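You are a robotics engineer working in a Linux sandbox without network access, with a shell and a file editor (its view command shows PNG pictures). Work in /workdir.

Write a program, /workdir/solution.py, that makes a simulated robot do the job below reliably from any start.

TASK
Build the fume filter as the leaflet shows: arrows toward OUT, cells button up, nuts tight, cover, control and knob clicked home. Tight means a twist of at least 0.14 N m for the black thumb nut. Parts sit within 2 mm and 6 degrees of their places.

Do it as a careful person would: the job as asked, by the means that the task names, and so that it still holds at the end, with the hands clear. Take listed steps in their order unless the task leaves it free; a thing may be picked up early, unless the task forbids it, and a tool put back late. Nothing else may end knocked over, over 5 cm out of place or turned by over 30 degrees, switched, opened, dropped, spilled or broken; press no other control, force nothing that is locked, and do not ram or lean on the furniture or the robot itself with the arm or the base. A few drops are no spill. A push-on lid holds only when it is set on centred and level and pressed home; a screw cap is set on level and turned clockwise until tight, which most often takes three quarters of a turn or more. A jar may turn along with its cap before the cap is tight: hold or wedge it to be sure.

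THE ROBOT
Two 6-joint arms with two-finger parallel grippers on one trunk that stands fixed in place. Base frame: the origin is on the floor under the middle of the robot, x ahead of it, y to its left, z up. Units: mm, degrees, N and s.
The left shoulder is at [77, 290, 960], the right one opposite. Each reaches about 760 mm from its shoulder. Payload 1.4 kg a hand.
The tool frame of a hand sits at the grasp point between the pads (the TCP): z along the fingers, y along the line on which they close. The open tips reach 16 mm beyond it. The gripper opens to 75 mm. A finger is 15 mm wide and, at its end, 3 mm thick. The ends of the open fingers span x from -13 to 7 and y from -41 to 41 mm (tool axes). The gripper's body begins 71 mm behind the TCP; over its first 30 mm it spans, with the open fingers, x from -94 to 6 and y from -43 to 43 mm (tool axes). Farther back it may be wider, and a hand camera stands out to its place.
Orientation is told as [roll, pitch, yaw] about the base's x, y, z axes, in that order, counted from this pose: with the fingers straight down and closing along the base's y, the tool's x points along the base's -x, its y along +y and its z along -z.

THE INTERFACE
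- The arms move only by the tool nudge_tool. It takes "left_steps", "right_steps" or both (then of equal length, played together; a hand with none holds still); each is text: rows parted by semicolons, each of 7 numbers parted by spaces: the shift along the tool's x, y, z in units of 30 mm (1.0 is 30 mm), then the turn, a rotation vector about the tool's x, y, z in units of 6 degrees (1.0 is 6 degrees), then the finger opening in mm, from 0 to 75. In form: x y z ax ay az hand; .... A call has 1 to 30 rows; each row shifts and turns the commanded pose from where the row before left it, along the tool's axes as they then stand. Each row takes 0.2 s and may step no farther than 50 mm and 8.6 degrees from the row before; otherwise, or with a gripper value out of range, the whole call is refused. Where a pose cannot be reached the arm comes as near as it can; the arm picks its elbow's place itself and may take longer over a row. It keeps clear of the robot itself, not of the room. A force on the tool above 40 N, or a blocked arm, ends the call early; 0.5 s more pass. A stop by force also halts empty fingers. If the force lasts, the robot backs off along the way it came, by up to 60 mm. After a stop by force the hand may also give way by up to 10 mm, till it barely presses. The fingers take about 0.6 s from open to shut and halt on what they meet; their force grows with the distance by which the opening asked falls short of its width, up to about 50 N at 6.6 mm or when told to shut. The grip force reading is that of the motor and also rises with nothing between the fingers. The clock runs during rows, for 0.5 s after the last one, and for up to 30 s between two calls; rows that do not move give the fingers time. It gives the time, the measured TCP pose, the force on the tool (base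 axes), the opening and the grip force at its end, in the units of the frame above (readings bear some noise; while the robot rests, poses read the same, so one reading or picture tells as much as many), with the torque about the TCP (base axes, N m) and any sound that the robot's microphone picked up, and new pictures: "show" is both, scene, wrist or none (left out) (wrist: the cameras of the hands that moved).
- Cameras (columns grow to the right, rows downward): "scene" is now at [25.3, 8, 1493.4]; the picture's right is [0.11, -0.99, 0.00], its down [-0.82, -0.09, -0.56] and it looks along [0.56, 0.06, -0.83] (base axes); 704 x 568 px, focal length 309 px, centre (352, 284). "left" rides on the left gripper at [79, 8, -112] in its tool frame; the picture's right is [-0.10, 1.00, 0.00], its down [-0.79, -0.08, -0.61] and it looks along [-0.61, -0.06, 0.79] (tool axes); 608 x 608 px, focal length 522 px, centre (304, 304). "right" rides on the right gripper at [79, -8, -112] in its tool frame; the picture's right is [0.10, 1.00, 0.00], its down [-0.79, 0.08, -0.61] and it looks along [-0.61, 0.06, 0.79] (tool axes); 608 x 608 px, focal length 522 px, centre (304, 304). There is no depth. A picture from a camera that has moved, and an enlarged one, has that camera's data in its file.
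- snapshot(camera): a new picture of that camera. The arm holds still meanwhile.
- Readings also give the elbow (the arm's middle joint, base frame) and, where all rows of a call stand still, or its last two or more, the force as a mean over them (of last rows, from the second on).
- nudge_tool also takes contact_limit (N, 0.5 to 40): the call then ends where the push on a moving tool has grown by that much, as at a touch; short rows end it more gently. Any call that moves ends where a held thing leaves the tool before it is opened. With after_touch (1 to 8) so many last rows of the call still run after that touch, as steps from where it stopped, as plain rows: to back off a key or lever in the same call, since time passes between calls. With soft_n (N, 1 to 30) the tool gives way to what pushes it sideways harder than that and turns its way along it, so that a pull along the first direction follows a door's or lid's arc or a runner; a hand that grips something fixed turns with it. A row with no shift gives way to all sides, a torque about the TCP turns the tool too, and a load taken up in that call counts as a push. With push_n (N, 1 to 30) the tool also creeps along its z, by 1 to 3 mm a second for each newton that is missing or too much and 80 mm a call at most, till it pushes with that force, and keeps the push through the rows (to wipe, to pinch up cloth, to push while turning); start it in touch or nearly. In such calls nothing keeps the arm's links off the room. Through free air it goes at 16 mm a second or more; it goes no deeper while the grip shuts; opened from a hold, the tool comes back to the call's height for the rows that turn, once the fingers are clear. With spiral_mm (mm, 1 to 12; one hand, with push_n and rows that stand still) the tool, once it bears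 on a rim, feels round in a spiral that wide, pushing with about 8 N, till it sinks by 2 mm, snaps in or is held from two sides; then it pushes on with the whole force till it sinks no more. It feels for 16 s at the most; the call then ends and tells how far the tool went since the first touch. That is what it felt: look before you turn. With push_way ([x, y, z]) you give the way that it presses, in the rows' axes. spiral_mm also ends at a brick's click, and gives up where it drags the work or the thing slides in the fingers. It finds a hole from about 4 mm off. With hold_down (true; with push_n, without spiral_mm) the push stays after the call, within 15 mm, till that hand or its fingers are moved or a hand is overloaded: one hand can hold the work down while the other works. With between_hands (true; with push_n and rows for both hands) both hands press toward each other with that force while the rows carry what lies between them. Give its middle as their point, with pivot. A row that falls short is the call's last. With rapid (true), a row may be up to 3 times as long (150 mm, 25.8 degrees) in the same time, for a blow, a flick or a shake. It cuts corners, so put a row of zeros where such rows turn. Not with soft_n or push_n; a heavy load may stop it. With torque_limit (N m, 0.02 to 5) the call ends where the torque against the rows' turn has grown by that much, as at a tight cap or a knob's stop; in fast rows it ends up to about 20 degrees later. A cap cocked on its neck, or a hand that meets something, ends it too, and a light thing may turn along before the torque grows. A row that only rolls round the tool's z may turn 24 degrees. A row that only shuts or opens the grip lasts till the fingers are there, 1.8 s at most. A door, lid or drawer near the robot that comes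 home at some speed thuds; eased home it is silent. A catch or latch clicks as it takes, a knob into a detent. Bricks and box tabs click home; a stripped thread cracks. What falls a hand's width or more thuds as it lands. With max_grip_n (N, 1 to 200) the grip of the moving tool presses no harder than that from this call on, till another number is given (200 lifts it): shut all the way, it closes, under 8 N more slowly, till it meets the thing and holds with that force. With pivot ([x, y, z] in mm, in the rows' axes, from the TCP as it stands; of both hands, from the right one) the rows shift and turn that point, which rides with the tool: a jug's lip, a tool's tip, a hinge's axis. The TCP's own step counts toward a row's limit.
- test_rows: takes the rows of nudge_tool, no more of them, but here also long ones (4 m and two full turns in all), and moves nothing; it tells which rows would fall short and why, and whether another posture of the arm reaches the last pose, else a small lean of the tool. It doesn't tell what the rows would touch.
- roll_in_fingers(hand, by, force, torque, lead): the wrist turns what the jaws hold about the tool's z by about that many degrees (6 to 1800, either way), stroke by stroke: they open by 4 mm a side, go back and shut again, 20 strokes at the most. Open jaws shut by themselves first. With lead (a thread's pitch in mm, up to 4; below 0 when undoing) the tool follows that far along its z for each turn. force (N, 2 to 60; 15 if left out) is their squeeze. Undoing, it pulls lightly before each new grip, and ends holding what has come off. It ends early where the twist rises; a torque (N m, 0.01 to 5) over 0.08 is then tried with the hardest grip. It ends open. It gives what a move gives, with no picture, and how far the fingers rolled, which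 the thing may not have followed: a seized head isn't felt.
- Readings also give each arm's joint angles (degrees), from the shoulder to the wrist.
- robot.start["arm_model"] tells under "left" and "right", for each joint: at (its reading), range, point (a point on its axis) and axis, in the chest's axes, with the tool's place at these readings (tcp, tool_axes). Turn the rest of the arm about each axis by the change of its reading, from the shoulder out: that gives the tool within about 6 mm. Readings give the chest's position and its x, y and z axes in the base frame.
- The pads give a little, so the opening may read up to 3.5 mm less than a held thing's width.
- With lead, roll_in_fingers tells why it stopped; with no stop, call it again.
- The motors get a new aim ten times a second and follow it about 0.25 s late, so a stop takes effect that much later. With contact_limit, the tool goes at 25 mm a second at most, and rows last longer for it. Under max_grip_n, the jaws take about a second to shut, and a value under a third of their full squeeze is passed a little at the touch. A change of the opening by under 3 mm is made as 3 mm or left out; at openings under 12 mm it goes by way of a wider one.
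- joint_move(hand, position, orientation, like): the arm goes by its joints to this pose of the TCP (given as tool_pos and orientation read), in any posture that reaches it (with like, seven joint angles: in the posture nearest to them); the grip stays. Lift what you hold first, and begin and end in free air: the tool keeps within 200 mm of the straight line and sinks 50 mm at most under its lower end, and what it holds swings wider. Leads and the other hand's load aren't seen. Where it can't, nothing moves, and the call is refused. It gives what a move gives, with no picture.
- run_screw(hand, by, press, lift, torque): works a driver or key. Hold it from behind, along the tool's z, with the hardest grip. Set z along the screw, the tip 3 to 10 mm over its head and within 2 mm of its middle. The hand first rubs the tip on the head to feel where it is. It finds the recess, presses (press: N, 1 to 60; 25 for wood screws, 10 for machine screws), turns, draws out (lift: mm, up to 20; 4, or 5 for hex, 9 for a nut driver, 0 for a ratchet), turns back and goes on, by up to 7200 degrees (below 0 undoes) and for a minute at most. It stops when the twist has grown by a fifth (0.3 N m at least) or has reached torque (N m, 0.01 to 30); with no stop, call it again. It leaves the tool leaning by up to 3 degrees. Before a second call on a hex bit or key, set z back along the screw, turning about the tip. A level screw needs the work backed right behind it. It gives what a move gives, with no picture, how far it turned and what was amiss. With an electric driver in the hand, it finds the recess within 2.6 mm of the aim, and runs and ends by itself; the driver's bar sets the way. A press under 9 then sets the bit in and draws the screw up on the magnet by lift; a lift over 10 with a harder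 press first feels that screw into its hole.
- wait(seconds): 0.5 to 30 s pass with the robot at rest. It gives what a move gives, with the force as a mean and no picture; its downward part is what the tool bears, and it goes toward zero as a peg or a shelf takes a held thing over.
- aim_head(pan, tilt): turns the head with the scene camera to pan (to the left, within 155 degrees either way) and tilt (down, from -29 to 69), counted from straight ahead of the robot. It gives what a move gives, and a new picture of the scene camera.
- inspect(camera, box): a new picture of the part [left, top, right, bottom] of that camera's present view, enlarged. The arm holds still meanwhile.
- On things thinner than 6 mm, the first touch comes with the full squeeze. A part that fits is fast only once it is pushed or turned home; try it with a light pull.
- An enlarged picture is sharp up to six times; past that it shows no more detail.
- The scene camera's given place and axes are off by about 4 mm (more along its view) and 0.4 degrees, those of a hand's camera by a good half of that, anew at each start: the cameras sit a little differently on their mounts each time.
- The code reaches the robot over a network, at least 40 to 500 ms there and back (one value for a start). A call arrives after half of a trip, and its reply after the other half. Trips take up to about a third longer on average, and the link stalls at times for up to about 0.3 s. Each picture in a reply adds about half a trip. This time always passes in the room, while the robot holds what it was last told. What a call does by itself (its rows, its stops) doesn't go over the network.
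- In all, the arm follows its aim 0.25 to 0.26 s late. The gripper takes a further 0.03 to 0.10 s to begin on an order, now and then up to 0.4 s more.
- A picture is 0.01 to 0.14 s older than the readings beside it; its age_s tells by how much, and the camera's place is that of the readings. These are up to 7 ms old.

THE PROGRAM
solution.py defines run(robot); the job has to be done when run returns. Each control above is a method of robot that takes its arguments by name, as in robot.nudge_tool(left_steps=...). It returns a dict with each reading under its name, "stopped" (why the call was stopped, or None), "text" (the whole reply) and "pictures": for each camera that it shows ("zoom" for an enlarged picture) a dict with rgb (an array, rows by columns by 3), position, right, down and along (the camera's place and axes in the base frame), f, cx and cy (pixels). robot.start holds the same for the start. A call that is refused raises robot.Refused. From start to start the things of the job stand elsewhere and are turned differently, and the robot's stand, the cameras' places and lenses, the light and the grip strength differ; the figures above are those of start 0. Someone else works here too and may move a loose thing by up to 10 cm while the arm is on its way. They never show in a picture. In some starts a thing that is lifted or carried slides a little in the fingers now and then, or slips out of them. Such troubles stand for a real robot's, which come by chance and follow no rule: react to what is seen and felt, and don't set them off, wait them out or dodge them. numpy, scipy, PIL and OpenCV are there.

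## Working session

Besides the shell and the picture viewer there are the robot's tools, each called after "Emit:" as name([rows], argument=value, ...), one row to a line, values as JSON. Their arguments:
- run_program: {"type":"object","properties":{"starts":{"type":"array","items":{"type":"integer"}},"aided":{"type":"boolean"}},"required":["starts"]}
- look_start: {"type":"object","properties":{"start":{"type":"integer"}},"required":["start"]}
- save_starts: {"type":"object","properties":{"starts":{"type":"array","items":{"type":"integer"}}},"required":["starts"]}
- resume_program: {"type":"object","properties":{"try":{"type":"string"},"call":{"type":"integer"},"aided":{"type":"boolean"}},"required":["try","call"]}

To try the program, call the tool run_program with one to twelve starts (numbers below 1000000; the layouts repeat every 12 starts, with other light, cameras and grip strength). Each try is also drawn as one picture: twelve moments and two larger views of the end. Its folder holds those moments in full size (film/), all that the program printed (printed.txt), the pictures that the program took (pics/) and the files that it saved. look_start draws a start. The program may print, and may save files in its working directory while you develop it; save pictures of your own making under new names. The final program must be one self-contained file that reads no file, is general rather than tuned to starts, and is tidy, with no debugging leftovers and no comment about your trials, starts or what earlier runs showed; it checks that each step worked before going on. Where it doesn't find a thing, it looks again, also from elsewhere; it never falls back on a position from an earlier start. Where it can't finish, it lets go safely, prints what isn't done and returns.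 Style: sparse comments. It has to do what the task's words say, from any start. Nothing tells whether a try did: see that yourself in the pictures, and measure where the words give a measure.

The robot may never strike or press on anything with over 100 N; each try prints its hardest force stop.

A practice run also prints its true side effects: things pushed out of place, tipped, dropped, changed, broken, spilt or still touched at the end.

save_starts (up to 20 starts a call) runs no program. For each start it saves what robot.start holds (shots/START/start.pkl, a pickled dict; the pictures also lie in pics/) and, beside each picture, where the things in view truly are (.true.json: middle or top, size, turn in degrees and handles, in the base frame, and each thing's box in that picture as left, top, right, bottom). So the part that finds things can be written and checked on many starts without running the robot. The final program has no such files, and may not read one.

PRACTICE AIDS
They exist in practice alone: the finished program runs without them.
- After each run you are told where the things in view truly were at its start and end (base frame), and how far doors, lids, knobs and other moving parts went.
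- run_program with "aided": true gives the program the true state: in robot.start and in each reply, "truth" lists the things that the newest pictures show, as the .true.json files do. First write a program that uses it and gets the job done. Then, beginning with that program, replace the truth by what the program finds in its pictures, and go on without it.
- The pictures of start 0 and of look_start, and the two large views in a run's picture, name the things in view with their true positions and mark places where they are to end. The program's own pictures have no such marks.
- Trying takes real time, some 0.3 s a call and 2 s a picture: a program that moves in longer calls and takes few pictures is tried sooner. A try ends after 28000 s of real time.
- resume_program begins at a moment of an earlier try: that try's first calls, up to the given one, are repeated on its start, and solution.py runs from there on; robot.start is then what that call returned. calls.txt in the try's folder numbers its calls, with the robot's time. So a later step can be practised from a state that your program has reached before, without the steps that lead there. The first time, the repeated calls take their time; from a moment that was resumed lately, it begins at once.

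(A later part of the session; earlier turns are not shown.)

Emit:
run_program(starts=[1024,1025,1026,1027,1028,1029])

```text
start 1024: the program ran to its end; ended at 2476 s after 1560 calls; force stops 0; side effects: none; picture: runs/059_start1024/film.png
truly, at the start (base frame, mm): filter base middle [594.0, 56.0, 780.0], turned -97.0 degrees; filter grille middle [531.0, 347.0, 765.0], turned -98.0 degrees; dust filter middle [450.0, 196.0, 765.0], turned -66.0 degrees; pleated filter middle [496.0, 443.0, 765.0], turned -59.0 degrees; carbon cartridge middle [459.0, 316.0, 765.0], turned -94.0 degrees; carbon cartridge middle [561.0, 201.0, 765.0], turned -118.0 degrees; filter fan middle [676.0, 247.0, 765.0], turned -85.0 degrees; filter grille middle [606.0, 326.0, 765.0], turned -72.0 degrees; filter hood middle [646.0, -138.0, 764.0], turned -64.0 degrees; damper ring middle [485.0, -123.0, 744.0], turned -105.0 degrees; battery cell middle [368.0, 94.0, 758.0], turned -114.0 degrees; damper ring middle [527.0, -125.0, 744.0], turned -98.0 degrees; battery cell middle [475.0, 134.0, 758.0], turned -121.0 degrees; black thumb nut middle [521.0, -217.0, 747.0], turned -60.0 degrees; cell cover middle [451.0, -276.0, 752.0], turned -88.0 degrees; speed control middle [395.0, -107.0, 755.0], turned -129.0 degrees
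truly, at the end (base frame, mm): filter base middle [428.0, -53.0, 780.0], turned -134.0 degrees; filter grille middle [395.0, -103.0, 771.0], turned -133.0 degrees; filter hood middle [436.0, -61.0, 790.0], turned -134.0 degrees; damper ring middle [467.0, -89.0, 805.0], turned -46.0 degrees; damper ring middle [406.0, -31.0, 805.0], turned -50.0 degrees; black thumb nut middle [466.0, -89.0, 815.0], turned -34.0 degrees; black thumb nut middle [405.0, -31.0, 815.0], turned -130.0 degrees; cell cover middle [423.0, 10.0, 773.0], turned -133.0 degrees; speed control middle [365.0, -53.0, 761.0], turned -133.0 degrees; speed knob middle [365.0, -53.0, 774.0], turned -48.0 degrees; scrap tray middle [605.0, 650.0, 754.0], turned -90.0 degrees
The filter is built.

start 1025: the program ran to its end; ended at 2304 s after 1424 calls; force stops 0; side effects: none; picture: runs/059_start1025/film.png
truly, at the start (base frame, mm): filter base middle [555.0, 21.0, 780.0], turned -59.0 degrees; filter grille middle [588.0, 335.0, 765.0], turned -75.0 degrees; dust filter middle [414.0, 207.0, 765.0], turned -108.0 degrees; pleated filter middle [658.0, 330.0, 765.0], turned -87.0 degrees; carbon cartridge middle [455.0, 289.0, 765.0], turned -56.0 degrees; carbon cartridge middle [560.0, 242.0, 765.0], turned -96.0 degrees; filter fan middle [666.0, 181.0, 765.0], turned -74.0 degrees; filter grille middle [735.0, 252.0, 765.0], turned -65.0 degrees; filter hood middle [692.0, -213.0, 764.0], turned -94.0 degrees; damper ring middle [501.0, -140.0, 744.0], turned -108.0 degrees; battery cell middle [557.0, 156.0, 758.0], turned -57.0 degrees; damper ring middle [575.0, -174.0, 744.0], turned -72.0 degrees; battery cell middle [473.0, 159.0, 758.0], turned -120.0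 degrees; black thumb nut middle [398.0, -313.0, 747.0], turned -65.0 degrees; cell cover middle [469.0, -318.0, 752.0], turned -77.0 degrees; speed control middle [385.0, -71.0, 755.0], turned -99.0 degrees
truly, at the end (base frame, mm): filter base middle [428.0, -61.0, 780.0], turned -133.0 degrees; filter grille middle [395.0, -111.0, 771.0], turned -134.0 degrees; filter hood middle [436.0, -69.0, 790.0], turned -133.0 degrees; damper ring middle [467.0, -98.0, 805.0], turned -94.0 degrees; damper ring middle [406.0, -40.0, 805.0], turned -39.0 degrees; black thumb nut middle [405.0, -39.0, 815.0], turned -125.0 degrees; black thumb nut middle [466.0, -97.0, 815.0], turned -115.0 degrees; cell cover middle [423.0, 1.0, 773.0], turned 47.0 degrees; speed control middle [365.0, -62.0, 761.0], turned 47.0 degrees; speed knob middle [365.0, -62.0, 774.0], turned -51.0 degrees; scrap tray middle [605.0, 600.0, 754.0], turned -90.0 degrees
The filter is built.

start 1026: the program ran to its end; ended at 2484 s after 1439 calls; force stops 0; side effects: none; picture: runs/059_start1026/film.png
truly, at the start (base frame, mm): filter base middle [605.0, 55.0, 780.0], turned -97.0 degrees; filter grille middle [474.0, 361.0, 765.0], turned -69.0 degrees; dust filter middle [490.0, 116.0, 765.0], turned -81.0 degrees; pleated filter middle [577.0, 353.0, 765.0], turned -107.0 degrees; carbon cartridge middle [419.0, 252.0, 765.0], turned -88.0 degrees; carbon cartridge middle [686.0, 193.0, 765.0], turned -65.0 degrees; filter fan middle [543.0, 296.0, 765.0], turned -81.0 degrees; filter grille middle [692.0, 268.0, 765.0], turned -114.0 degrees; filter hood middle [725.0, -200.0, 764.0], turned -87.0 degrees; battery cell middle [533.0, 222.0, 758.0],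 turned -82.0 degrees; damper ring middle [487.0, -241.0, 744.0], turned -129.0 degrees; battery cell middle [419.0, 142.0, 758.0], turned -97.0 degrees; black thumb nut middle [562.0, -154.0, 747.0], turned -104.0 degrees; black thumb nut middle [467.0, -368.0, 747.0], turned -62.0 degrees; cell cover middle [381.0, -202.0, 752.0], turned -65.0 degrees; speed control middle [388.0, -121.0, 755.0], turned -90.0 degrees
truly, at the end (base frame, mm): filter base middle [433.0, -59.0, 780.0], turned -136.0 degrees; filter grille middle [482.0, -25.0, 771.0], turned -135.0 degrees; dust filter middle [471.0, -35.0, 771.0], turned -135.0 degrees; pleated filter middle [456.0, -50.0, 771.0], turned -135.0 degrees; carbon cartridge middle [439.0, -66.0, 771.0], turned -135.0 degrees; carbon cartridge middle [426.0, -79.0, 771.0], turned -135.0 degrees; filter fan middle [411.0, -94.0, 771.0], turned -136.0 degrees; filter grille middle [397.0, -108.0, 771.0], turned -136.0 degrees; filter hood middle [441.0, -66.0, 790.0], turned -136.0 degrees; damper ring middle [411.0, -36.0, 805.0], turned -74.0 degrees; battery cell middle [439.0, 13.0, 764.0], turned -59.0 degrees; damper ring middle [470.0, -97.0, 805.0], turned -54.0 degrees; battery cell middle [420.0, -5.0, 764.0], turned -50.0 degrees; black thumb nut middle [410.0, -36.0, 815.0], turned 36.0 degrees; black thumb nut middle [469.0, -96.0, 815.0], turned 40.0 degrees; cell cover middle [430.0, 4.0, 773.0], turned 44.0 degrees
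The filter is built.

start 1027: the program ran to its end; ended at 2906 s after 1456 calls; force stops 0; side effects: none; picture: runs/059_start1027/film.png
truly, at the start (base frame, mm): filter base middle [619.0, 21.0, 780.0], turned -99.0 degrees; filter grille middle [438.0, 332.0, 765.0], turned -86.0 degrees; dust filter middle [480.0, 275.0, 765.0], turned -106.0 degrees; pleated filter middle [553.0, 247.0, 765.0], turned -95.0 degrees; carbon cartridge middle [383.0, 289.0, 765.0], turned -55.0 degrees; carbon cartridge middle [616.0, 205.0, 765.0], turned -104.0 degrees; filter grille middle [610.0, 157.0, 765.0], turned -65.0 degrees; filter hood middle [668.0, -189.0, 764.0], turned -97.0 degrees; damper ring middle [501.0, -102.0, 744.0], turned -99.0 degrees; battery cell middle [493.0, 40.0, 758.0], turned -66.0 degrees; damper ring middle [416.0, -154.0, 744.0], turned -119.0 degrees; battery cell middle [517.0, 200.0, 758.0], turned -75.0 degrees; black thumb nut middle [624.0, -322.0, 747.0], turned -116.0 degrees; black thumb nut middle [434.0, -310.0, 747.0], turned -122.0 degrees; cell cover middle [469.0, -253.0, 752.0], turned -89.0 degrees; speed control middle [395.0, -199.0, 755.0], turned -87.0 degrees
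truly, at the end (base frame, mm): filter base middle [427.0, -60.0, 780.0], turned -136.0 degrees; filter grille middle [477.0, -26.0, 771.0], turned -136.0 degrees; dust filter middle [466.0, -36.0, 771.0], turned -137.0 degrees; pleated filter middle [450.0, -51.0, 771.0], turned -136.0 degrees; carbon cartridge middle [420.0, -80.0, 771.0], turned -136.0 degrees; carbon cartridge middle [433.0, -67.0, 771.0], turned -136.0 degrees; filter fan middle [404.0, -95.0, 771.0], turned -136.0 degrees; filter grille middle [391.0, -108.0, 771.0], turned -136.0 degrees; filter hood middle [434.0, -68.0, 790.0], turned -137.0 degrees; damper ring middle [405.0, -37.0, 805.0], turned -133.0 degrees; battery cell middle [415.0, -6.0, 764.0], turned 3.0 degrees; damper ring middle [464.0, -99.0, 805.0], turned -72.0 degrees; battery cell middle [434.0, 12.0, 764.0], turned -57.0 degrees; black thumb nut middle [405.0, -37.0, 815.0], turned -77.0 degrees; black thumb nut middle [463.0, -98.0, 815.0], turned -56.0 degrees; cell cover middle [425.0, 3.0, 773.0], turned -136.0 degrees
The filter is built.

start 1028: the program ran to its end; ended at 2307 s after 1409 calls; force stops 0; side effects: none; picture: runs/059_start1028/film.png
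truly, at the start (base frame, mm): filter base middle [502.0, 67.0, 780.0], turned -98.0 degrees; filter grille middle [362.0, 351.0, 765.0], turned -51.0 degrees; dust filter middle [332.0, 238.0, 765.0], turned -62.0 degrees; pleated filter middle [605.0, 395.0, 765.0], turned -79.0 degrees; carbon cartridge middle [505.0, 213.0, 765.0], turned -87.0 degrees; carbon cartridge middle [533.0, 293.0, 765.0], turned -78.0 degrees; filter fan middle [614.0, 251.0, 765.0], turned -101.0 degrees; filter grille middle [572.0, 209.0, 765.0], turned -77.0 degrees; filter hood middle [606.0, -205.0, 764.0], turned -94.0 degrees; damper ring middle [526.0, -82.0, 744.0], turned -90.0 degrees; battery cell middle [317.0, 124.0, 758.0], turned -82.0 degrees; damper ring middle [433.0, -47.0, 744.0], turned -118.0 degrees; battery cell middle [405.0, 212.0, 758.0], turned -67.0 degrees; black thumb nut middle [514.0, -193.0, 747.0], turned -96.0 degrees; black thumb nut middle [473.0, -312.0, 747.0], turned -67.0 degrees; cell cover middle [340.0, -194.0, 752.0], turned -84.0 degrees
truly, at the end (base frame, mm): filter base middle [386.0, -62.0, 780.0], turned -137.0 degrees; filter grille middle [350.0, -110.0, 771.0], turned -137.0 degrees; filter hood middle [394.0, -70.0, 790.0], turned -137.0 degrees; damper ring middle [365.0, -39.0, 805.0], turned -134.0 degrees; damper ring middle [423.0, -101.0, 805.0], turned -106.0 degrees; black thumb nut middle [364.0, -39.0, 815.0], turned -120.0 degrees; black thumb nut middle [422.0, -100.0, 815.0], turned -49.0 degrees; cell cover middle [385.0, 1.0, 773.0], turned -137.0 degrees; speed control middle [323.0, -59.0, 761.0], turned 43.0 degrees; speed knob middle [323.0, -59.0, 774.0], turned -19.0 degrees; scrap tray middle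 [555.0, 650.0, 754.0], turned -90.0 degrees
The filter is built.

start 1029: the program ran to its end; ended at 2530 s after 1539 calls; force stops 0; side effects: none; picture: runs/059_start1029/film.png
truly, at the start (base frame, mm): filter base middle [564.0, -13.0, 780.0], turned -79.0 degrees; filter grille middle [572.0, 229.0, 765.0], turned -93.0 degrees; dust filter middle [529.0, 110.0, 765.0], turned -122.0 degrees; pleated filter middle [559.0, 384.0, 765.0], turned -127.0 degrees; carbon cartridge middle [503.0, 275.0, 765.0], turned -57.0 degrees; carbon cartridge middle [638.0, 205.0, 765.0], turned -102.0 degrees; filter fan middle [595.0, 285.0, 765.0], turned -65.0 degrees; filter grille middle [604.0, 135.0, 765.0], turned -75.0 degrees; filter hood middle [672.0, -253.0, 764.0], turned -104.0 degrees; damper ring middle [457.0, -102.0, 744.0], turned -85.0 degrees; battery cell middle [498.0, 163.0, 758.0], turned -64.0 degrees; damper ring middle [501.0, -153.0, 744.0], turned -73.0 degrees; battery cell middle [377.0, -43.0, 758.0], turned -95.0 degrees; black thumb nut middle [575.0, -185.0, 747.0], turned -97.0 degrees; cell cover middle [477.0, -301.0, 752.0], turned -74.0 degrees; speed control middle [429.0, -224.0, 755.0], turned -119.0 degrees
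truly, at the end (base frame, mm): filter base middle [422.0, -56.0, 780.0], turned -135.0 degrees; filter grille middle [471.0, -21.0, 771.0], turned -135.0 degrees; dust filter middle [460.0, -31.0, 771.0], turned -135.0 degrees; pleated filter middle [445.0, -47.0, 771.0], turned -135.0 degrees; carbon cartridge middle [415.0, -77.0, 771.0], turned -135.0 degrees; carbon cartridge middle [428.0, -63.0, 771.0], turned -135.0 degrees; filter fan middle [400.0, -92.0, 771.0], turned -135.0 degrees; filter grille middle [387.0, -105.0, 771.0], turned -135.0 degrees; filter hood middle [430.0, -63.0, 790.0], turned -135.0 degrees; damper ring middle [460.0, -93.0, 805.0], turned 9.0 degrees; battery cell middle [427.0, 16.0, 764.0], turned -58.0 degrees; damper ring middle [400.0, -34.0, 805.0], turned -53.0 degrees; battery cell middle [408.0, -2.0, 764.0], turned -52.0 degrees; black thumb nut middle [399.0, -33.0, 815.0], turned -163.0 degrees; black thumb nut middle [459.0, -92.0, 815.0], turned -134.0 degrees; cell cover middle [418.0, 7.0, 773.0], turned 46.0 degrees
The filter is built.
```

```bash
cd /workdir; md5sum solution.py; ls runs | tail -7; cat dev/verify.py; for s in 1024 1025 1026 1027 1028 1029; do echo == $s; cat runs/059_start$s/printed.txt; ls runs/059_start$s | head -20; done
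```

```text
210ce536cf418c058e7d9534d555fdec  solution.py
058_start203
059_start1024
059_start1025
059_start1026
059_start1027
059_start1028
059_start1029
"""verify.py RUN start:x,y,yaw ... -> /tmp/m.jpg : per start, the last hand picture before the cover, before the hood, and the last close view."""
import sys, glob, json, cv2, numpy as np
sys.path.insert(0, '/workdir/dev'); from grid import grid
def proj(c, P):
    d = np.asarray(P, float) - c['position']; z = d @ c['along']
    return np.c_[c['cx'] + c['f'] * (d @ c['right']) / z, c['cy'] + c['f'] * (d @ c['down']) / z], z
def hue_at(im, u):
    h, w = im.shape[:2]; u = u[(u[:, 0] > 0) & (u[:, 0] < w - 1) & (u[:, 1] > 0) & (u[:, 1] < h - 1)].astype(int)
    return cv2.cvtColor(im, cv2.COLOR_BGR2HSV)[u[:, 1], u[:, 0]]
def crop(im, c, P, mm, name):
    u, z = proj(c, [P]); half = mm / 2 * c['f'] / z[0]
    M = np.array([[200 / half, 0, 200 - u[0, 0] * 200 / half], [0, 200 / half, 200 - u[0, 1] * 200 / half]])
    out = cv2.warpAffine(im, M, (400, 400), flags=cv2.INTER_CUBIC)
    out = (255 * (out / 255.) ** 0.75).astype(np.uint8)
    cv2.putText(out, name, (3, 12), 0, .45, (0, 255, 255)); return out
tiles = []
for arg in sys.argv[2:]:
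    s, rest = arg.split(':'); x, y, yaw = map(float, rest.split(',')); a = np.radians(yaw)
    W = lambda p: np.array([x + p[0] * np.cos(a) - p[1] * np.sin(a), y + p[0] * np.sin(a) + p[1] * np.cos(a), 740 + p[2]])
    files = sorted(glob.glob(f'runs/{sys.argv[1]}_start{s}/pics/*.png'), key=lambda f: int(f.split('/')[-1].split('_')[0]))
    pics = [(f, json.load(open(f[:-3] + 'json'))) for f in files if not f.endswith('scene.png')]
    best = {}
    for f, c in pics:
        if c['position'][2] > 1200: best['head'] = f, c; continue
        im = None
        for key, P, pts, lo, hi in (('cells', (-42, -47, 40), [(-42 + i, -47 + j, 44) for i in (-15, 0, 15) for j in (-6, 6)], 118, 160),
                                    ('panels', (-22, 10, 56), [(i, 10 + j, 56) for i in (-2, 2) for j in (-12, 0, 12)], 4, 24),
                                    ('fan', (40, 10, 56), [(i, 10 + j, 56) for i in (17, 21) for j in (-12, 0, 12)], 4, 24)):
            u, z = proj(c, [W(P)])
            if z[0] < 0 or abs(u[0, 0] - 304) > 230 or not 30 < u[0, 1] < 400 or c['f'] > 600: continue
            im = cv2.imread(f) if im is None else im
            t = hue_at(im, proj(c, [W(p) for p in pts])[0])
            if len(t) and ((t[:, 0] > lo) & (t[:, 0] < hi) & (t[:, 1] > 60)).mean() > (-1 if key == 'cells' else 0.75):
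                if key == 'cells':
                    q = proj(c, [W((-42 + 13 * e + 6 * np.cos(b), -47 + 6 * np.sin(b), 40)) for e in (1, -1) for b in np.arange(12) * np.pi / 6])[0]
                    t2 = hue_at(im, q)
                    hs = cv2.cvtColor(im, cv2.COLOR_BGR2HSV); yy, xx = int(u[0, 1]), int(u[0, 0])
                    win = hs[max(yy - 60, 0):yy + 60, max(xx - 60, 0):xx + 60]
                    if ((win[..., 0] > 20) & (win[..., 0] < 35) & (win[..., 1] > 120)).mean() > 0.01: continue
                    if ((win[..., 0] > 122) & (win[..., 0] < 155) & (win[..., 1] > 80)).mean() < 0.02: continue
                else:
                    hs = cv2.cvtColor(im, cv2.COLOR_BGR2HSV)[150:450, 150:450]
                    if ((hs[..., 0] > 80) & (hs[..., 0] < 95) & (hs[..., 1] > 120)).mean() > 0.1: continue
                best[key] = f, c
        best['last'] = f, c
    for key, P, mm in (('cells', (-42, -47, 35), 100), ('panels', (-10, -5, 50), 150), ('fan', (25, -5, 50), 150), ('head', (0, 0, 45), 230)):
        if key in best:
            f, c = best[key]; tiles.append(crop(cv2.imread(f), c, W(P), mm, f'{s} {key} ' + f.split('/')[-1][:-4]))
        else: tiles.append(np.zeros((400, 400, 3), np.uint8))
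grid(tiles, 4, 330)
== 1024
The filter is built.
calls.txt
film
film.png
pics
printed.txt
solution.py
== 1025
The filter is built.
calls.txt
film
film.png
pics
printed.txt
solution.py
== 1026
The filter is built.
calls.txt
film
film.png
pics
printed.txt
solution.py
== 1027
The filter is built.
calls.txt
film
film.png
pics
printed.txt
solution.py
== 1028
The filter is built.
calls.txt
film
film.png
pics
printed.txt
solution.py
== 1029
The filter is built.
calls.txt
film
film.png
pics
printed.txt
solution.py
```

```bash
cd /workdir; python dev/verify.py 059 1024:428,-53,-134 1025:428,-61,-133 1026:433,-59,-136 1027:427,-60,-136 1028:386,-62,-137 1029:422,-56,-135; ls -la /tmp/m.jpg
```

```text
-rw-r--r-- 1 agent agent 420632 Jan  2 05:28 /tmp/m.jpg
```

View /tmp/m.jpg

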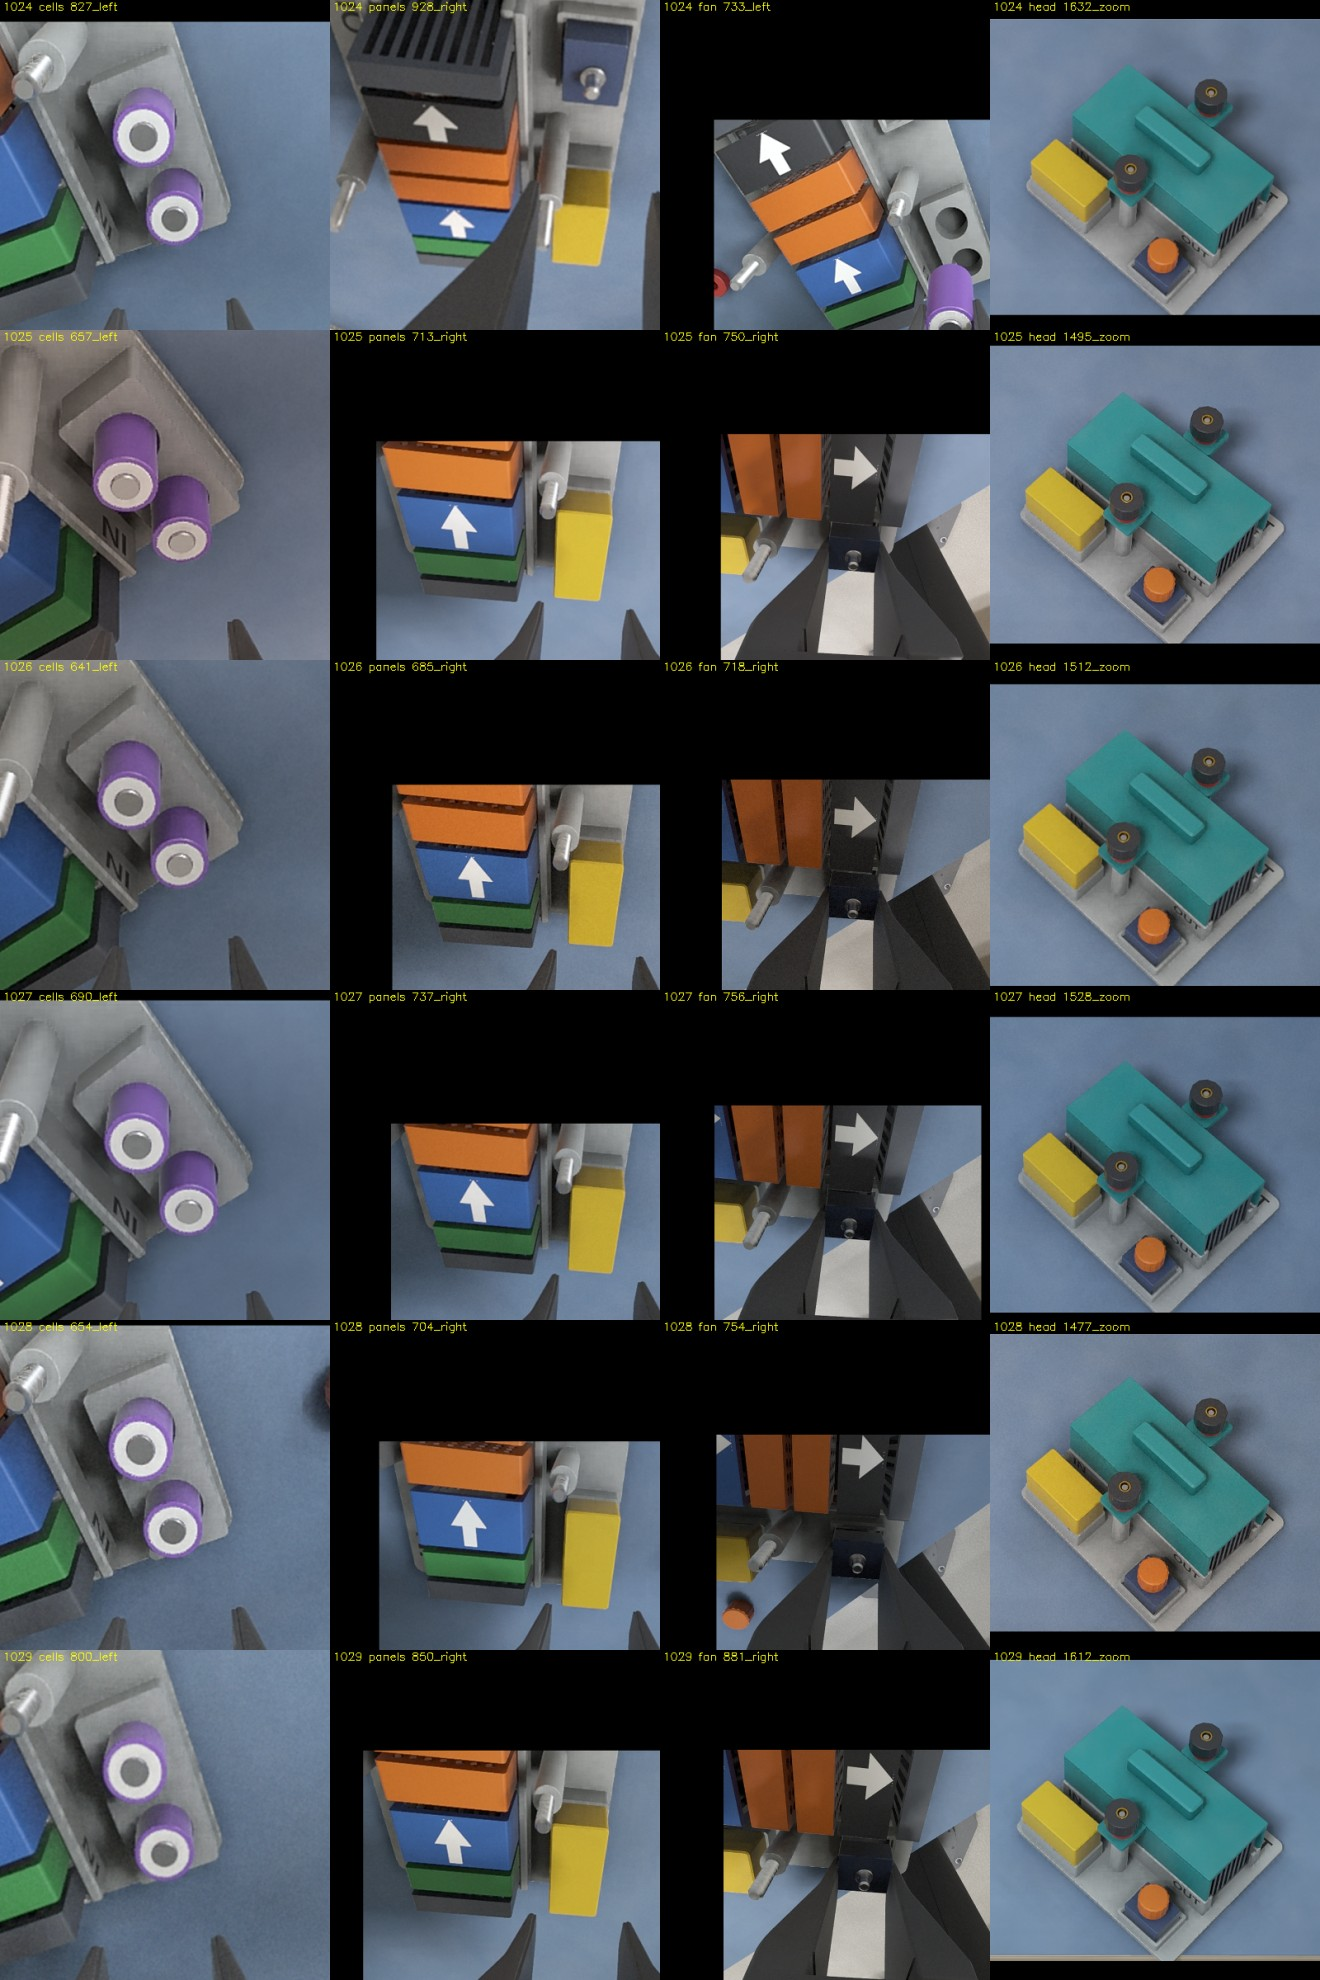

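Emit:
run_program(starts=[1030,1031,1032,1033,1034,1035])

```text
start 1030: the program ran to its end; ended at 2149 s after 1376 calls; force stops 0; side effects: none; picture: runs/060_start1030/film.png
truly, at the start (base frame, mm): filter base middle [618.0, -9.0, 780.0], turned -94.0 degrees; filter grille middle [447.0, 368.0, 765.0], turned -66.0 degrees; dust filter middle [421.0, 208.0, 765.0], turned -59.0 degrees; pleated filter middle [582.0, 391.0, 765.0], turned -104.0 degrees; carbon cartridge middle [457.0, 292.0, 765.0], turned -95.0 degrees; carbon cartridge middle [595.0, 242.0, 765.0], turned -107.0 degrees; filter fan middle [575.0, 289.0, 765.0], turned -103.0 degrees; filter grille middle [679.0, 137.0, 765.0], turned -92.0 degrees; filter hood middle [642.0, -186.0, 764.0], turned -102.0 degrees; damper ring middle [446.0, -69.0, 744.0], turned -114.0 degrees; battery cell middle [397.0, 54.0, 758.0], turned -71.0 degrees; damper ring middle [470.0, -137.0, 744.0], turned -112.0 degrees; battery cell middle [427.0, 154.0, 758.0], turned -117.0 degrees; black thumb nut middle [422.0, -352.0, 747.0], turned -95.0 degrees; cell cover middle [406.0, -246.0, 752.0], turned -118.0 degrees; speed control middle [401.0, -130.0, 755.0], turned -85.0 degrees
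truly, at the end (base frame, mm): filter base middle [423.0, -52.0, 780.0], turned -133.0 degrees; filter grille middle [470.0, -16.0, 771.0], turned -133.0 degrees; dust filter middle [460.0, -27.0, 771.0], turned -133.0 degrees; pleated filter middle [445.0, -43.0, 771.0], turned -133.0 degrees; carbon cartridge middle [429.0, -60.0, 771.0], turned -133.0 degrees; carbon cartridge middle [417.0, -73.0, 771.0], turned -133.0 degrees; filter fan middle [402.0, -89.0, 771.0], turned -133.0 degrees; filter grille middle [389.0, -103.0, 771.0], turned -133.0 degrees; filter hood middle [430.0, -60.0, 790.0], turned -133.0 degrees; damper ring middle [462.0, -88.0, 805.0], turned -95.0 degrees; battery cell middle [408.0, 1.0, 764.0], turned -6.0 degrees; damper ring middle [399.0, -31.0, 805.0], turned -144.0 degrees; battery cell middle [425.0, 20.0, 764.0], turned -73.0 degrees; black thumb nut middle [399.0, -31.0, 815.0], turned -63.0 degrees; black thumb nut middle [461.0, -88.0, 815.0], turned -131.0 degrees; cell cover middle [417.0, 10.0, 773.0], turned -133.0 degrees
The filter is built.

start 1031: the program ran to its end; ended at 2318 s after 1345 calls; force stops 0; side effects: none; picture: runs/060_start1031/film.png
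truly, at the start (base frame, mm): filter base middle [549.0, 42.0, 780.0], turned -100.0 degrees; filter grille middle [384.0, 236.0, 765.0], turned -52.0 degrees; dust filter middle [458.0, 254.0, 765.0], turned -90.0 degrees; pleated filter middle [556.0, 356.0, 765.0], turned -94.0 degrees; carbon cartridge middle [579.0, 277.0, 765.0], turned -102.0 degrees; carbon cartridge middle [516.0, 173.0, 765.0], turned -93.0 degrees; filter fan middle [646.0, 162.0, 765.0], turned -114.0 degrees; filter grille middle [691.0, 238.0, 765.0], turned -84.0 degrees; filter hood middle [647.0, -264.0, 764.0], turned -122.0 degrees; damper ring middle [617.0, -109.0, 744.0], turned -76.0 degrees; battery cell middle [435.0, 32.0, 758.0], turned -80.0 degrees; damper ring middle [503.0, -179.0, 744.0], turned -74.0 degrees; battery cell middle [448.0, 163.0, 758.0], turned -110.0 degrees; black thumb nut middle [535.0, -266.0, 747.0], turned -85.0 degrees; cell cover middle [418.0, -332.0, 752.0], turned -54.0 degrees; speed control middle [458.0, -195.0, 755.0], turned -86.0 degrees
truly, at the end (base frame, mm): filter base middle [431.0, -68.0, 780.0], turned -135.0 degrees; filter grille middle [480.0, -33.0, 771.0], turned -135.0 degrees; dust filter middle [470.0, -43.0, 771.0], turned -135.0 degrees; pleated filter middle [455.0, -59.0, 771.0], turned -135.0 degrees; carbon cartridge middle [438.0, -75.0, 771.0], turned -135.0 degrees; filter grille middle [396.0, -117.0, 771.0], turned -135.0 degrees; filter hood middle [440.0, -75.0, 790.0], turned -135.0 degrees; damper ring middle [410.0, -46.0, 805.0], turned -3.0 degrees; battery cell middle [437.0, 4.0, 764.0], turned 60.0 degrees; damper ring middle [469.0, -105.0, 805.0], turned -55.0 degrees; battery cell middle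 [418.0, -14.0, 764.0], turned -52.0 degrees; black thumb nut middle [409.0, -45.0, 815.0], turned -120.0 degrees; black thumb nut middle [468.0, -105.0, 815.0], turned -5.0 degrees; cell cover middle [428.0, -5.0, 773.0], turned 45.0 degrees; speed control middle [368.0, -66.0, 761.0], turned 46.0 degrees; speed knob middle [368.0, -66.0, 774.0], turned -44.0 degrees
The filter is built.

start 1032: the program ran to its end; ended at 2439 s after 1430 calls; force stops 0; side effects: none; picture: runs/060_start1032/film.png
truly, at the start (base frame, mm): filter base middle [560.0, -7.0, 780.0], turned -68.0 degrees; filter grille middle [443.0, 383.0, 765.0], turned -81.0 degrees; dust filter middle [397.0, 202.0, 765.0], turned -67.0 degrees; pleated filter middle [569.0, 238.0, 765.0], turned -84.0 degrees; carbon cartridge middle [483.0, 264.0, 765.0], turned -98.0 degrees; carbon cartridge middle [561.0, 144.0, 765.0], turned -89.0 degrees; filter fan middle [566.0, 301.0, 765.0], turned -94.0 degrees; filter grille middle [691.0, 122.0, 765.0], turned -123.0 degrees; filter hood middle [627.0, -223.0, 764.0], turned -95.0 degrees; damper ring middle [512.0, -137.0, 744.0], turned -92.0 degrees; battery cell middle [508.0, 199.0, 758.0], turned -125.0 degrees; damper ring middle [515.0, -175.0, 744.0], turned -91.0 degrees; battery cell middle [376.0, 69.0, 758.0], turned -62.0 degrees; black thumb nut middle [442.0, -256.0, 747.0], turned -81.0 degrees; black thumb nut middle [557.0, -337.0, 747.0], turned -113.0 degrees; cell cover middle [431.0, -197.0, 752.0], turned -59.0 degrees
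truly, at the end (base frame, mm): filter base middle [427.0, -61.0, 780.0], turned -136.0 degrees; filter grille middle [476.0, -27.0, 771.0], turned -136.0 degrees; dust filter middle [466.0, -37.0, 771.0], turned -136.0 degrees; pleated filter middle [450.0, -52.0, 771.0], turned -136.0 degrees; carbon cartridge middle [433.0, -68.0, 771.0], turned -136.0 degrees; carbon cartridge middle [419.0, -81.0, 771.0], turned -136.0 degrees; filter fan middle [404.0, -96.0, 771.0], turned -136.0 degrees; filter grille middle [391.0, -109.0, 771.0], turned -136.0 degrees; filter hood middle [434.0, -69.0, 790.0], turned -136.0 degrees; damper ring middle [464.0, -99.0, 805.0], turned -158.0 degrees; battery cell middle [433.0, 11.0, 764.0], turned -50.0 degrees; damper ring middle [405.0, -38.0, 805.0], turned -15.0 degrees; battery cell middle [415.0, -7.0, 764.0], turned -69.0 degrees; black thumb nut middle [463.0, -98.0, 815.0], turned -121.0 degrees; black thumb nut middle [404.0, -38.0, 815.0], turned 6.0 degrees; cell cover middle [424.0, 2.0, 773.0], turned 44.0 degrees
The filter is built.

start 1033: the program ran to its end; ended at 2219 s after 1430 calls; force stops 0; side effects: none; picture: runs/060_start1033/film.png
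truly, at the start (base frame, mm): filter base middle [580.0, 36.0, 780.0], turned -77.0 degrees; filter grille middle [383.0, 222.0, 765.0], turned -60.0 degrees; dust filter middle [473.0, 168.0, 765.0], turned -123.0 degrees; pleated filter middle [589.0, 388.0, 765.0], turned -116.0 degrees; carbon cartridge middle [495.0, 252.0, 765.0], turned -62.0 degrees; carbon cartridge middle [585.0, 185.0, 765.0], turned -65.0 degrees; filter fan middle [539.0, 310.0, 765.0], turned -121.0 degrees; filter grille middle [728.0, 240.0, 765.0], turned -65.0 degrees; filter hood middle [634.0, -168.0, 764.0], turned -77.0 degrees; damper ring middle [520.0, -166.0, 744.0], turned -65.0 degrees; battery cell middle [380.0, 75.0, 758.0], turned -77.0 degrees; damper ring middle [528.0, -254.0, 744.0], turned -116.0 degrees; battery cell middle [466.0, 44.0, 758.0], turned -63.0 degrees; black thumb nut middle [636.0, -320.0, 747.0], turned -67.0 degrees; black thumb nut middle [585.0, -307.0, 747.0], turned -87.0 degrees; cell cover middle [405.0, -289.0, 752.0], turned -98.0 degrees
truly, at the end (base frame, mm): filter base middle [424.0, -56.0, 780.0], turned -133.0 degrees; filter grille middle [473.0, -19.0, 771.0], turned -134.0 degrees; dust filter middle [462.0, -30.0, 771.0], turned -134.0 degrees; pleated filter middle [447.0, -46.0, 771.0], turned -133.0 degrees; carbon cartridge middle [418.0, -77.0, 771.0], turned -134.0 degrees; carbon cartridge middle [431.0, -63.0, 771.0], turned -134.0 degrees; filter grille middle [391.0, -106.0, 771.0], turned -134.0 degrees; filter hood middle [432.0, -63.0, 790.0], turned -134.0 degrees; damper ring middle [464.0, -92.0, 805.0], turned -51.0 degrees; battery cell middle [428.0, 17.0, 764.0], turned -13.0 degrees; damper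 ring middle [401.0, -34.0, 805.0], turned -132.0 degrees; battery cell middle [411.0, -2.0, 764.0], turned -7.0 degrees; black thumb nut middle [401.0, -34.0, 815.0], turned -37.0 degrees; black thumb nut middle [462.0, -91.0, 815.0], turned -134.0 degrees; cell cover middle [419.0, 7.0, 773.0], turned -133.0 degrees; speed control middle [361.0, -56.0, 761.0], turned 47.0 degrees
The filter is built.

start 1034: the program ran to its end; ended at 2908 s after 1538 calls; force stops 0; side effects: none; picture: runs/060_start1034/film.png
truly, at the start (base frame, mm): filter base middle [559.0, 47.0, 780.0], turned -99.0 degrees; filter grille middle [500.0, 342.0, 765.0], turned -66.0 degrees; dust filter middle [570.0, 190.0, 765.0], turned -121.0 degrees; pleated filter middle [601.0, 322.0, 765.0], turned -121.0 degrees; carbon cartridge middle [391.0, 270.0, 765.0], turned -58.0 degrees; carbon cartridge middle [669.0, 209.0, 765.0], turned -75.0 degrees; filter fan middle [560.0, 258.0, 765.0], turned -56.0 degrees; filter grille middle [650.0, 163.0, 765.0], turned -103.0 degrees; filter hood middle [621.0, -162.0, 764.0], turned -96.0 degrees; damper ring middle [520.0, -99.0, 744.0], turned -92.0 degrees; battery cell middle [386.0, 54.0, 758.0], turned -75.0 degrees; damper ring middle [517.0, -172.0, 744.0], turned -114.0 degrees; battery cell middle [401.0, 99.0, 758.0], turned -72.0 degrees; black thumb nut middle [643.0, -320.0, 747.0], turned -113.0 degrees; black thumb nut middle [553.0, -314.0, 747.0], turned -124.0 degrees; cell cover middle [444.0, -223.0, 752.0], turned -106.0 degrees
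truly, at the end (base frame, mm): filter base middle [421.0, -65.0, 780.0], turned -134.0 degrees; filter grille middle [469.0, -29.0, 771.0], turned -134.0 degrees; dust filter middle [459.0, -39.0, 771.0], turned -134.0 degrees; pleated filter middle [444.0, -55.0, 771.0], turned -134.0 degrees; carbon cartridge middle [428.0, -72.0, 771.0], turned -133.0 degrees; carbon cartridge middle [415.0, -86.0, 771.0], turned -133.0 degrees; filter grille middle [387.0, -115.0, 771.0], turned -134.0 degrees; filter hood middle [429.0, -72.0, 790.0], turned -134.0 degrees; damper ring middle [460.0, -102.0, 805.0], turned -140.0 degrees; battery cell middle [406.0, -11.0, 764.0], turned -79.0 degrees; damper ring middle [398.0, -43.0, 805.0], turned -51.0 degrees; battery cell middle [424.0, 7.0, 764.0], turned -16.0 degrees; black thumb nut middle [398.0, -43.0, 815.0], turned -88.0 degrees; black thumb nut middle [458.0, -101.0, 815.0], turned -74.0 degrees; cell cover middle [416.0, -2.0, 773.0], turned -133.0 degrees; speed control middle [357.0, -65.0, 761.0], turned 46.0 degrees
The filter is built.

start 1035: the program ran to its end; ended at 2647 s after 1594 calls; force stops 0; side effects: none; picture: runs/060_start1035/film.png
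truly, at the start (base frame, mm): filter base middle [559.0, 22.0, 780.0], turned -64.0 degrees; filter grille middle [530.0, 283.0, 765.0], turned -53.0 degrees; dust filter middle [396.0, 207.0, 765.0], turned -102.0 degrees; pleated filter middle [535.0, 356.0, 765.0], turned -61.0 degrees; carbon cartridge middle [422.0, 258.0, 765.0], turned -95.0 degrees; carbon cartridge middle [679.0, 191.0, 765.0], turned -82.0 degrees; filter fan middle [601.0, 259.0, 765.0], turned -109.0 degrees; filter grille middle [677.0, 147.0, 765.0], turned -93.0 degrees; filter hood middle [720.0, -197.0, 764.0], turned -88.0 degrees; damper ring middle [392.0, -28.0, 744.0], turned -102.0 degrees; battery cell middle [395.0, 90.0, 758.0], turned -117.0 degrees; damper ring middle [516.0, -122.0, 744.0], turned -72.0 degrees; battery cell middle [518.0, 213.0, 758.0], turned -92.0 degrees; black thumb nut middle [572.0, -217.0, 747.0], turned -71.0 degrees; black thumb nut middle [463.0, -362.0, 747.0], turned -62.0 degrees; cell cover middle [395.0, -299.0, 752.0], turned -47.0 degrees
truly, at the end (base frame, mm): filter base middle [419.0, -59.0, 780.0], turned -134.0 degrees; filter grille middle [385.0, -109.0, 771.0], turned -134.0 degrees; filter hood middle [426.0, -67.0, 790.0], turned -134.0 degrees; damper ring middle [457.0, -96.0, 805.0], turned -73.0 degrees; damper ring middle [395.0, -37.0, 805.0], turned -99.0 degrees; black thumb nut middle [395.0, -37.0, 815.0], turned -151.0 degrees; black thumb nut middle [456.0, -95.0, 815.0], turned 2.0 degrees; cell cover middle [414.0, 4.0, 773.0], turned 46.0 degrees; speed control middle [355.0, -59.0, 761.0], turned 47.0 degrees; speed knob middle [355.0, -59.0, 774.0], turned -42.0 degrees; scrap tray middle [605.0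, 600.0, 754.0], turned -90.0 degrees
The filter is built.
```

```bash
cd /workdir; md5sum solution.py; for s in 1030 1031 1032 1033 1034 1035; do echo == $s; cat runs/060_start$s/printed.txt; done; python dev/verify.py 060 1030:423,-52,-133 1031:431,-68,-135 1032:427,-61,-136 1033:424,-56,-133 1034:421,-65,-134 1035:419,-59,-134; head -5 runs/060_start1030/calls.txt; tail -5 runs/060_start1030/calls.txt
```

```text
210ce536cf418c058e7d9534d555fdec  solution.py
== 1030
The filter is built.
== 1031
The filter is built.
== 1032
The filter is built.
== 1033
The filter is built.
== 1034
The filter is built.
== 1035
The filter is built.
1 0.8 s joint_move
2 1.6 s nudge_tool
3 2.6 s nudge_tool
4 3.4 s nudge_tool
5 4.3 s joint_move
1372 2138.5 s inspect
1373 2138.6 s inspect
1374 2139.3 s inspect
1375 2141.6 s inspect
1376 2149.2 s inspect
```

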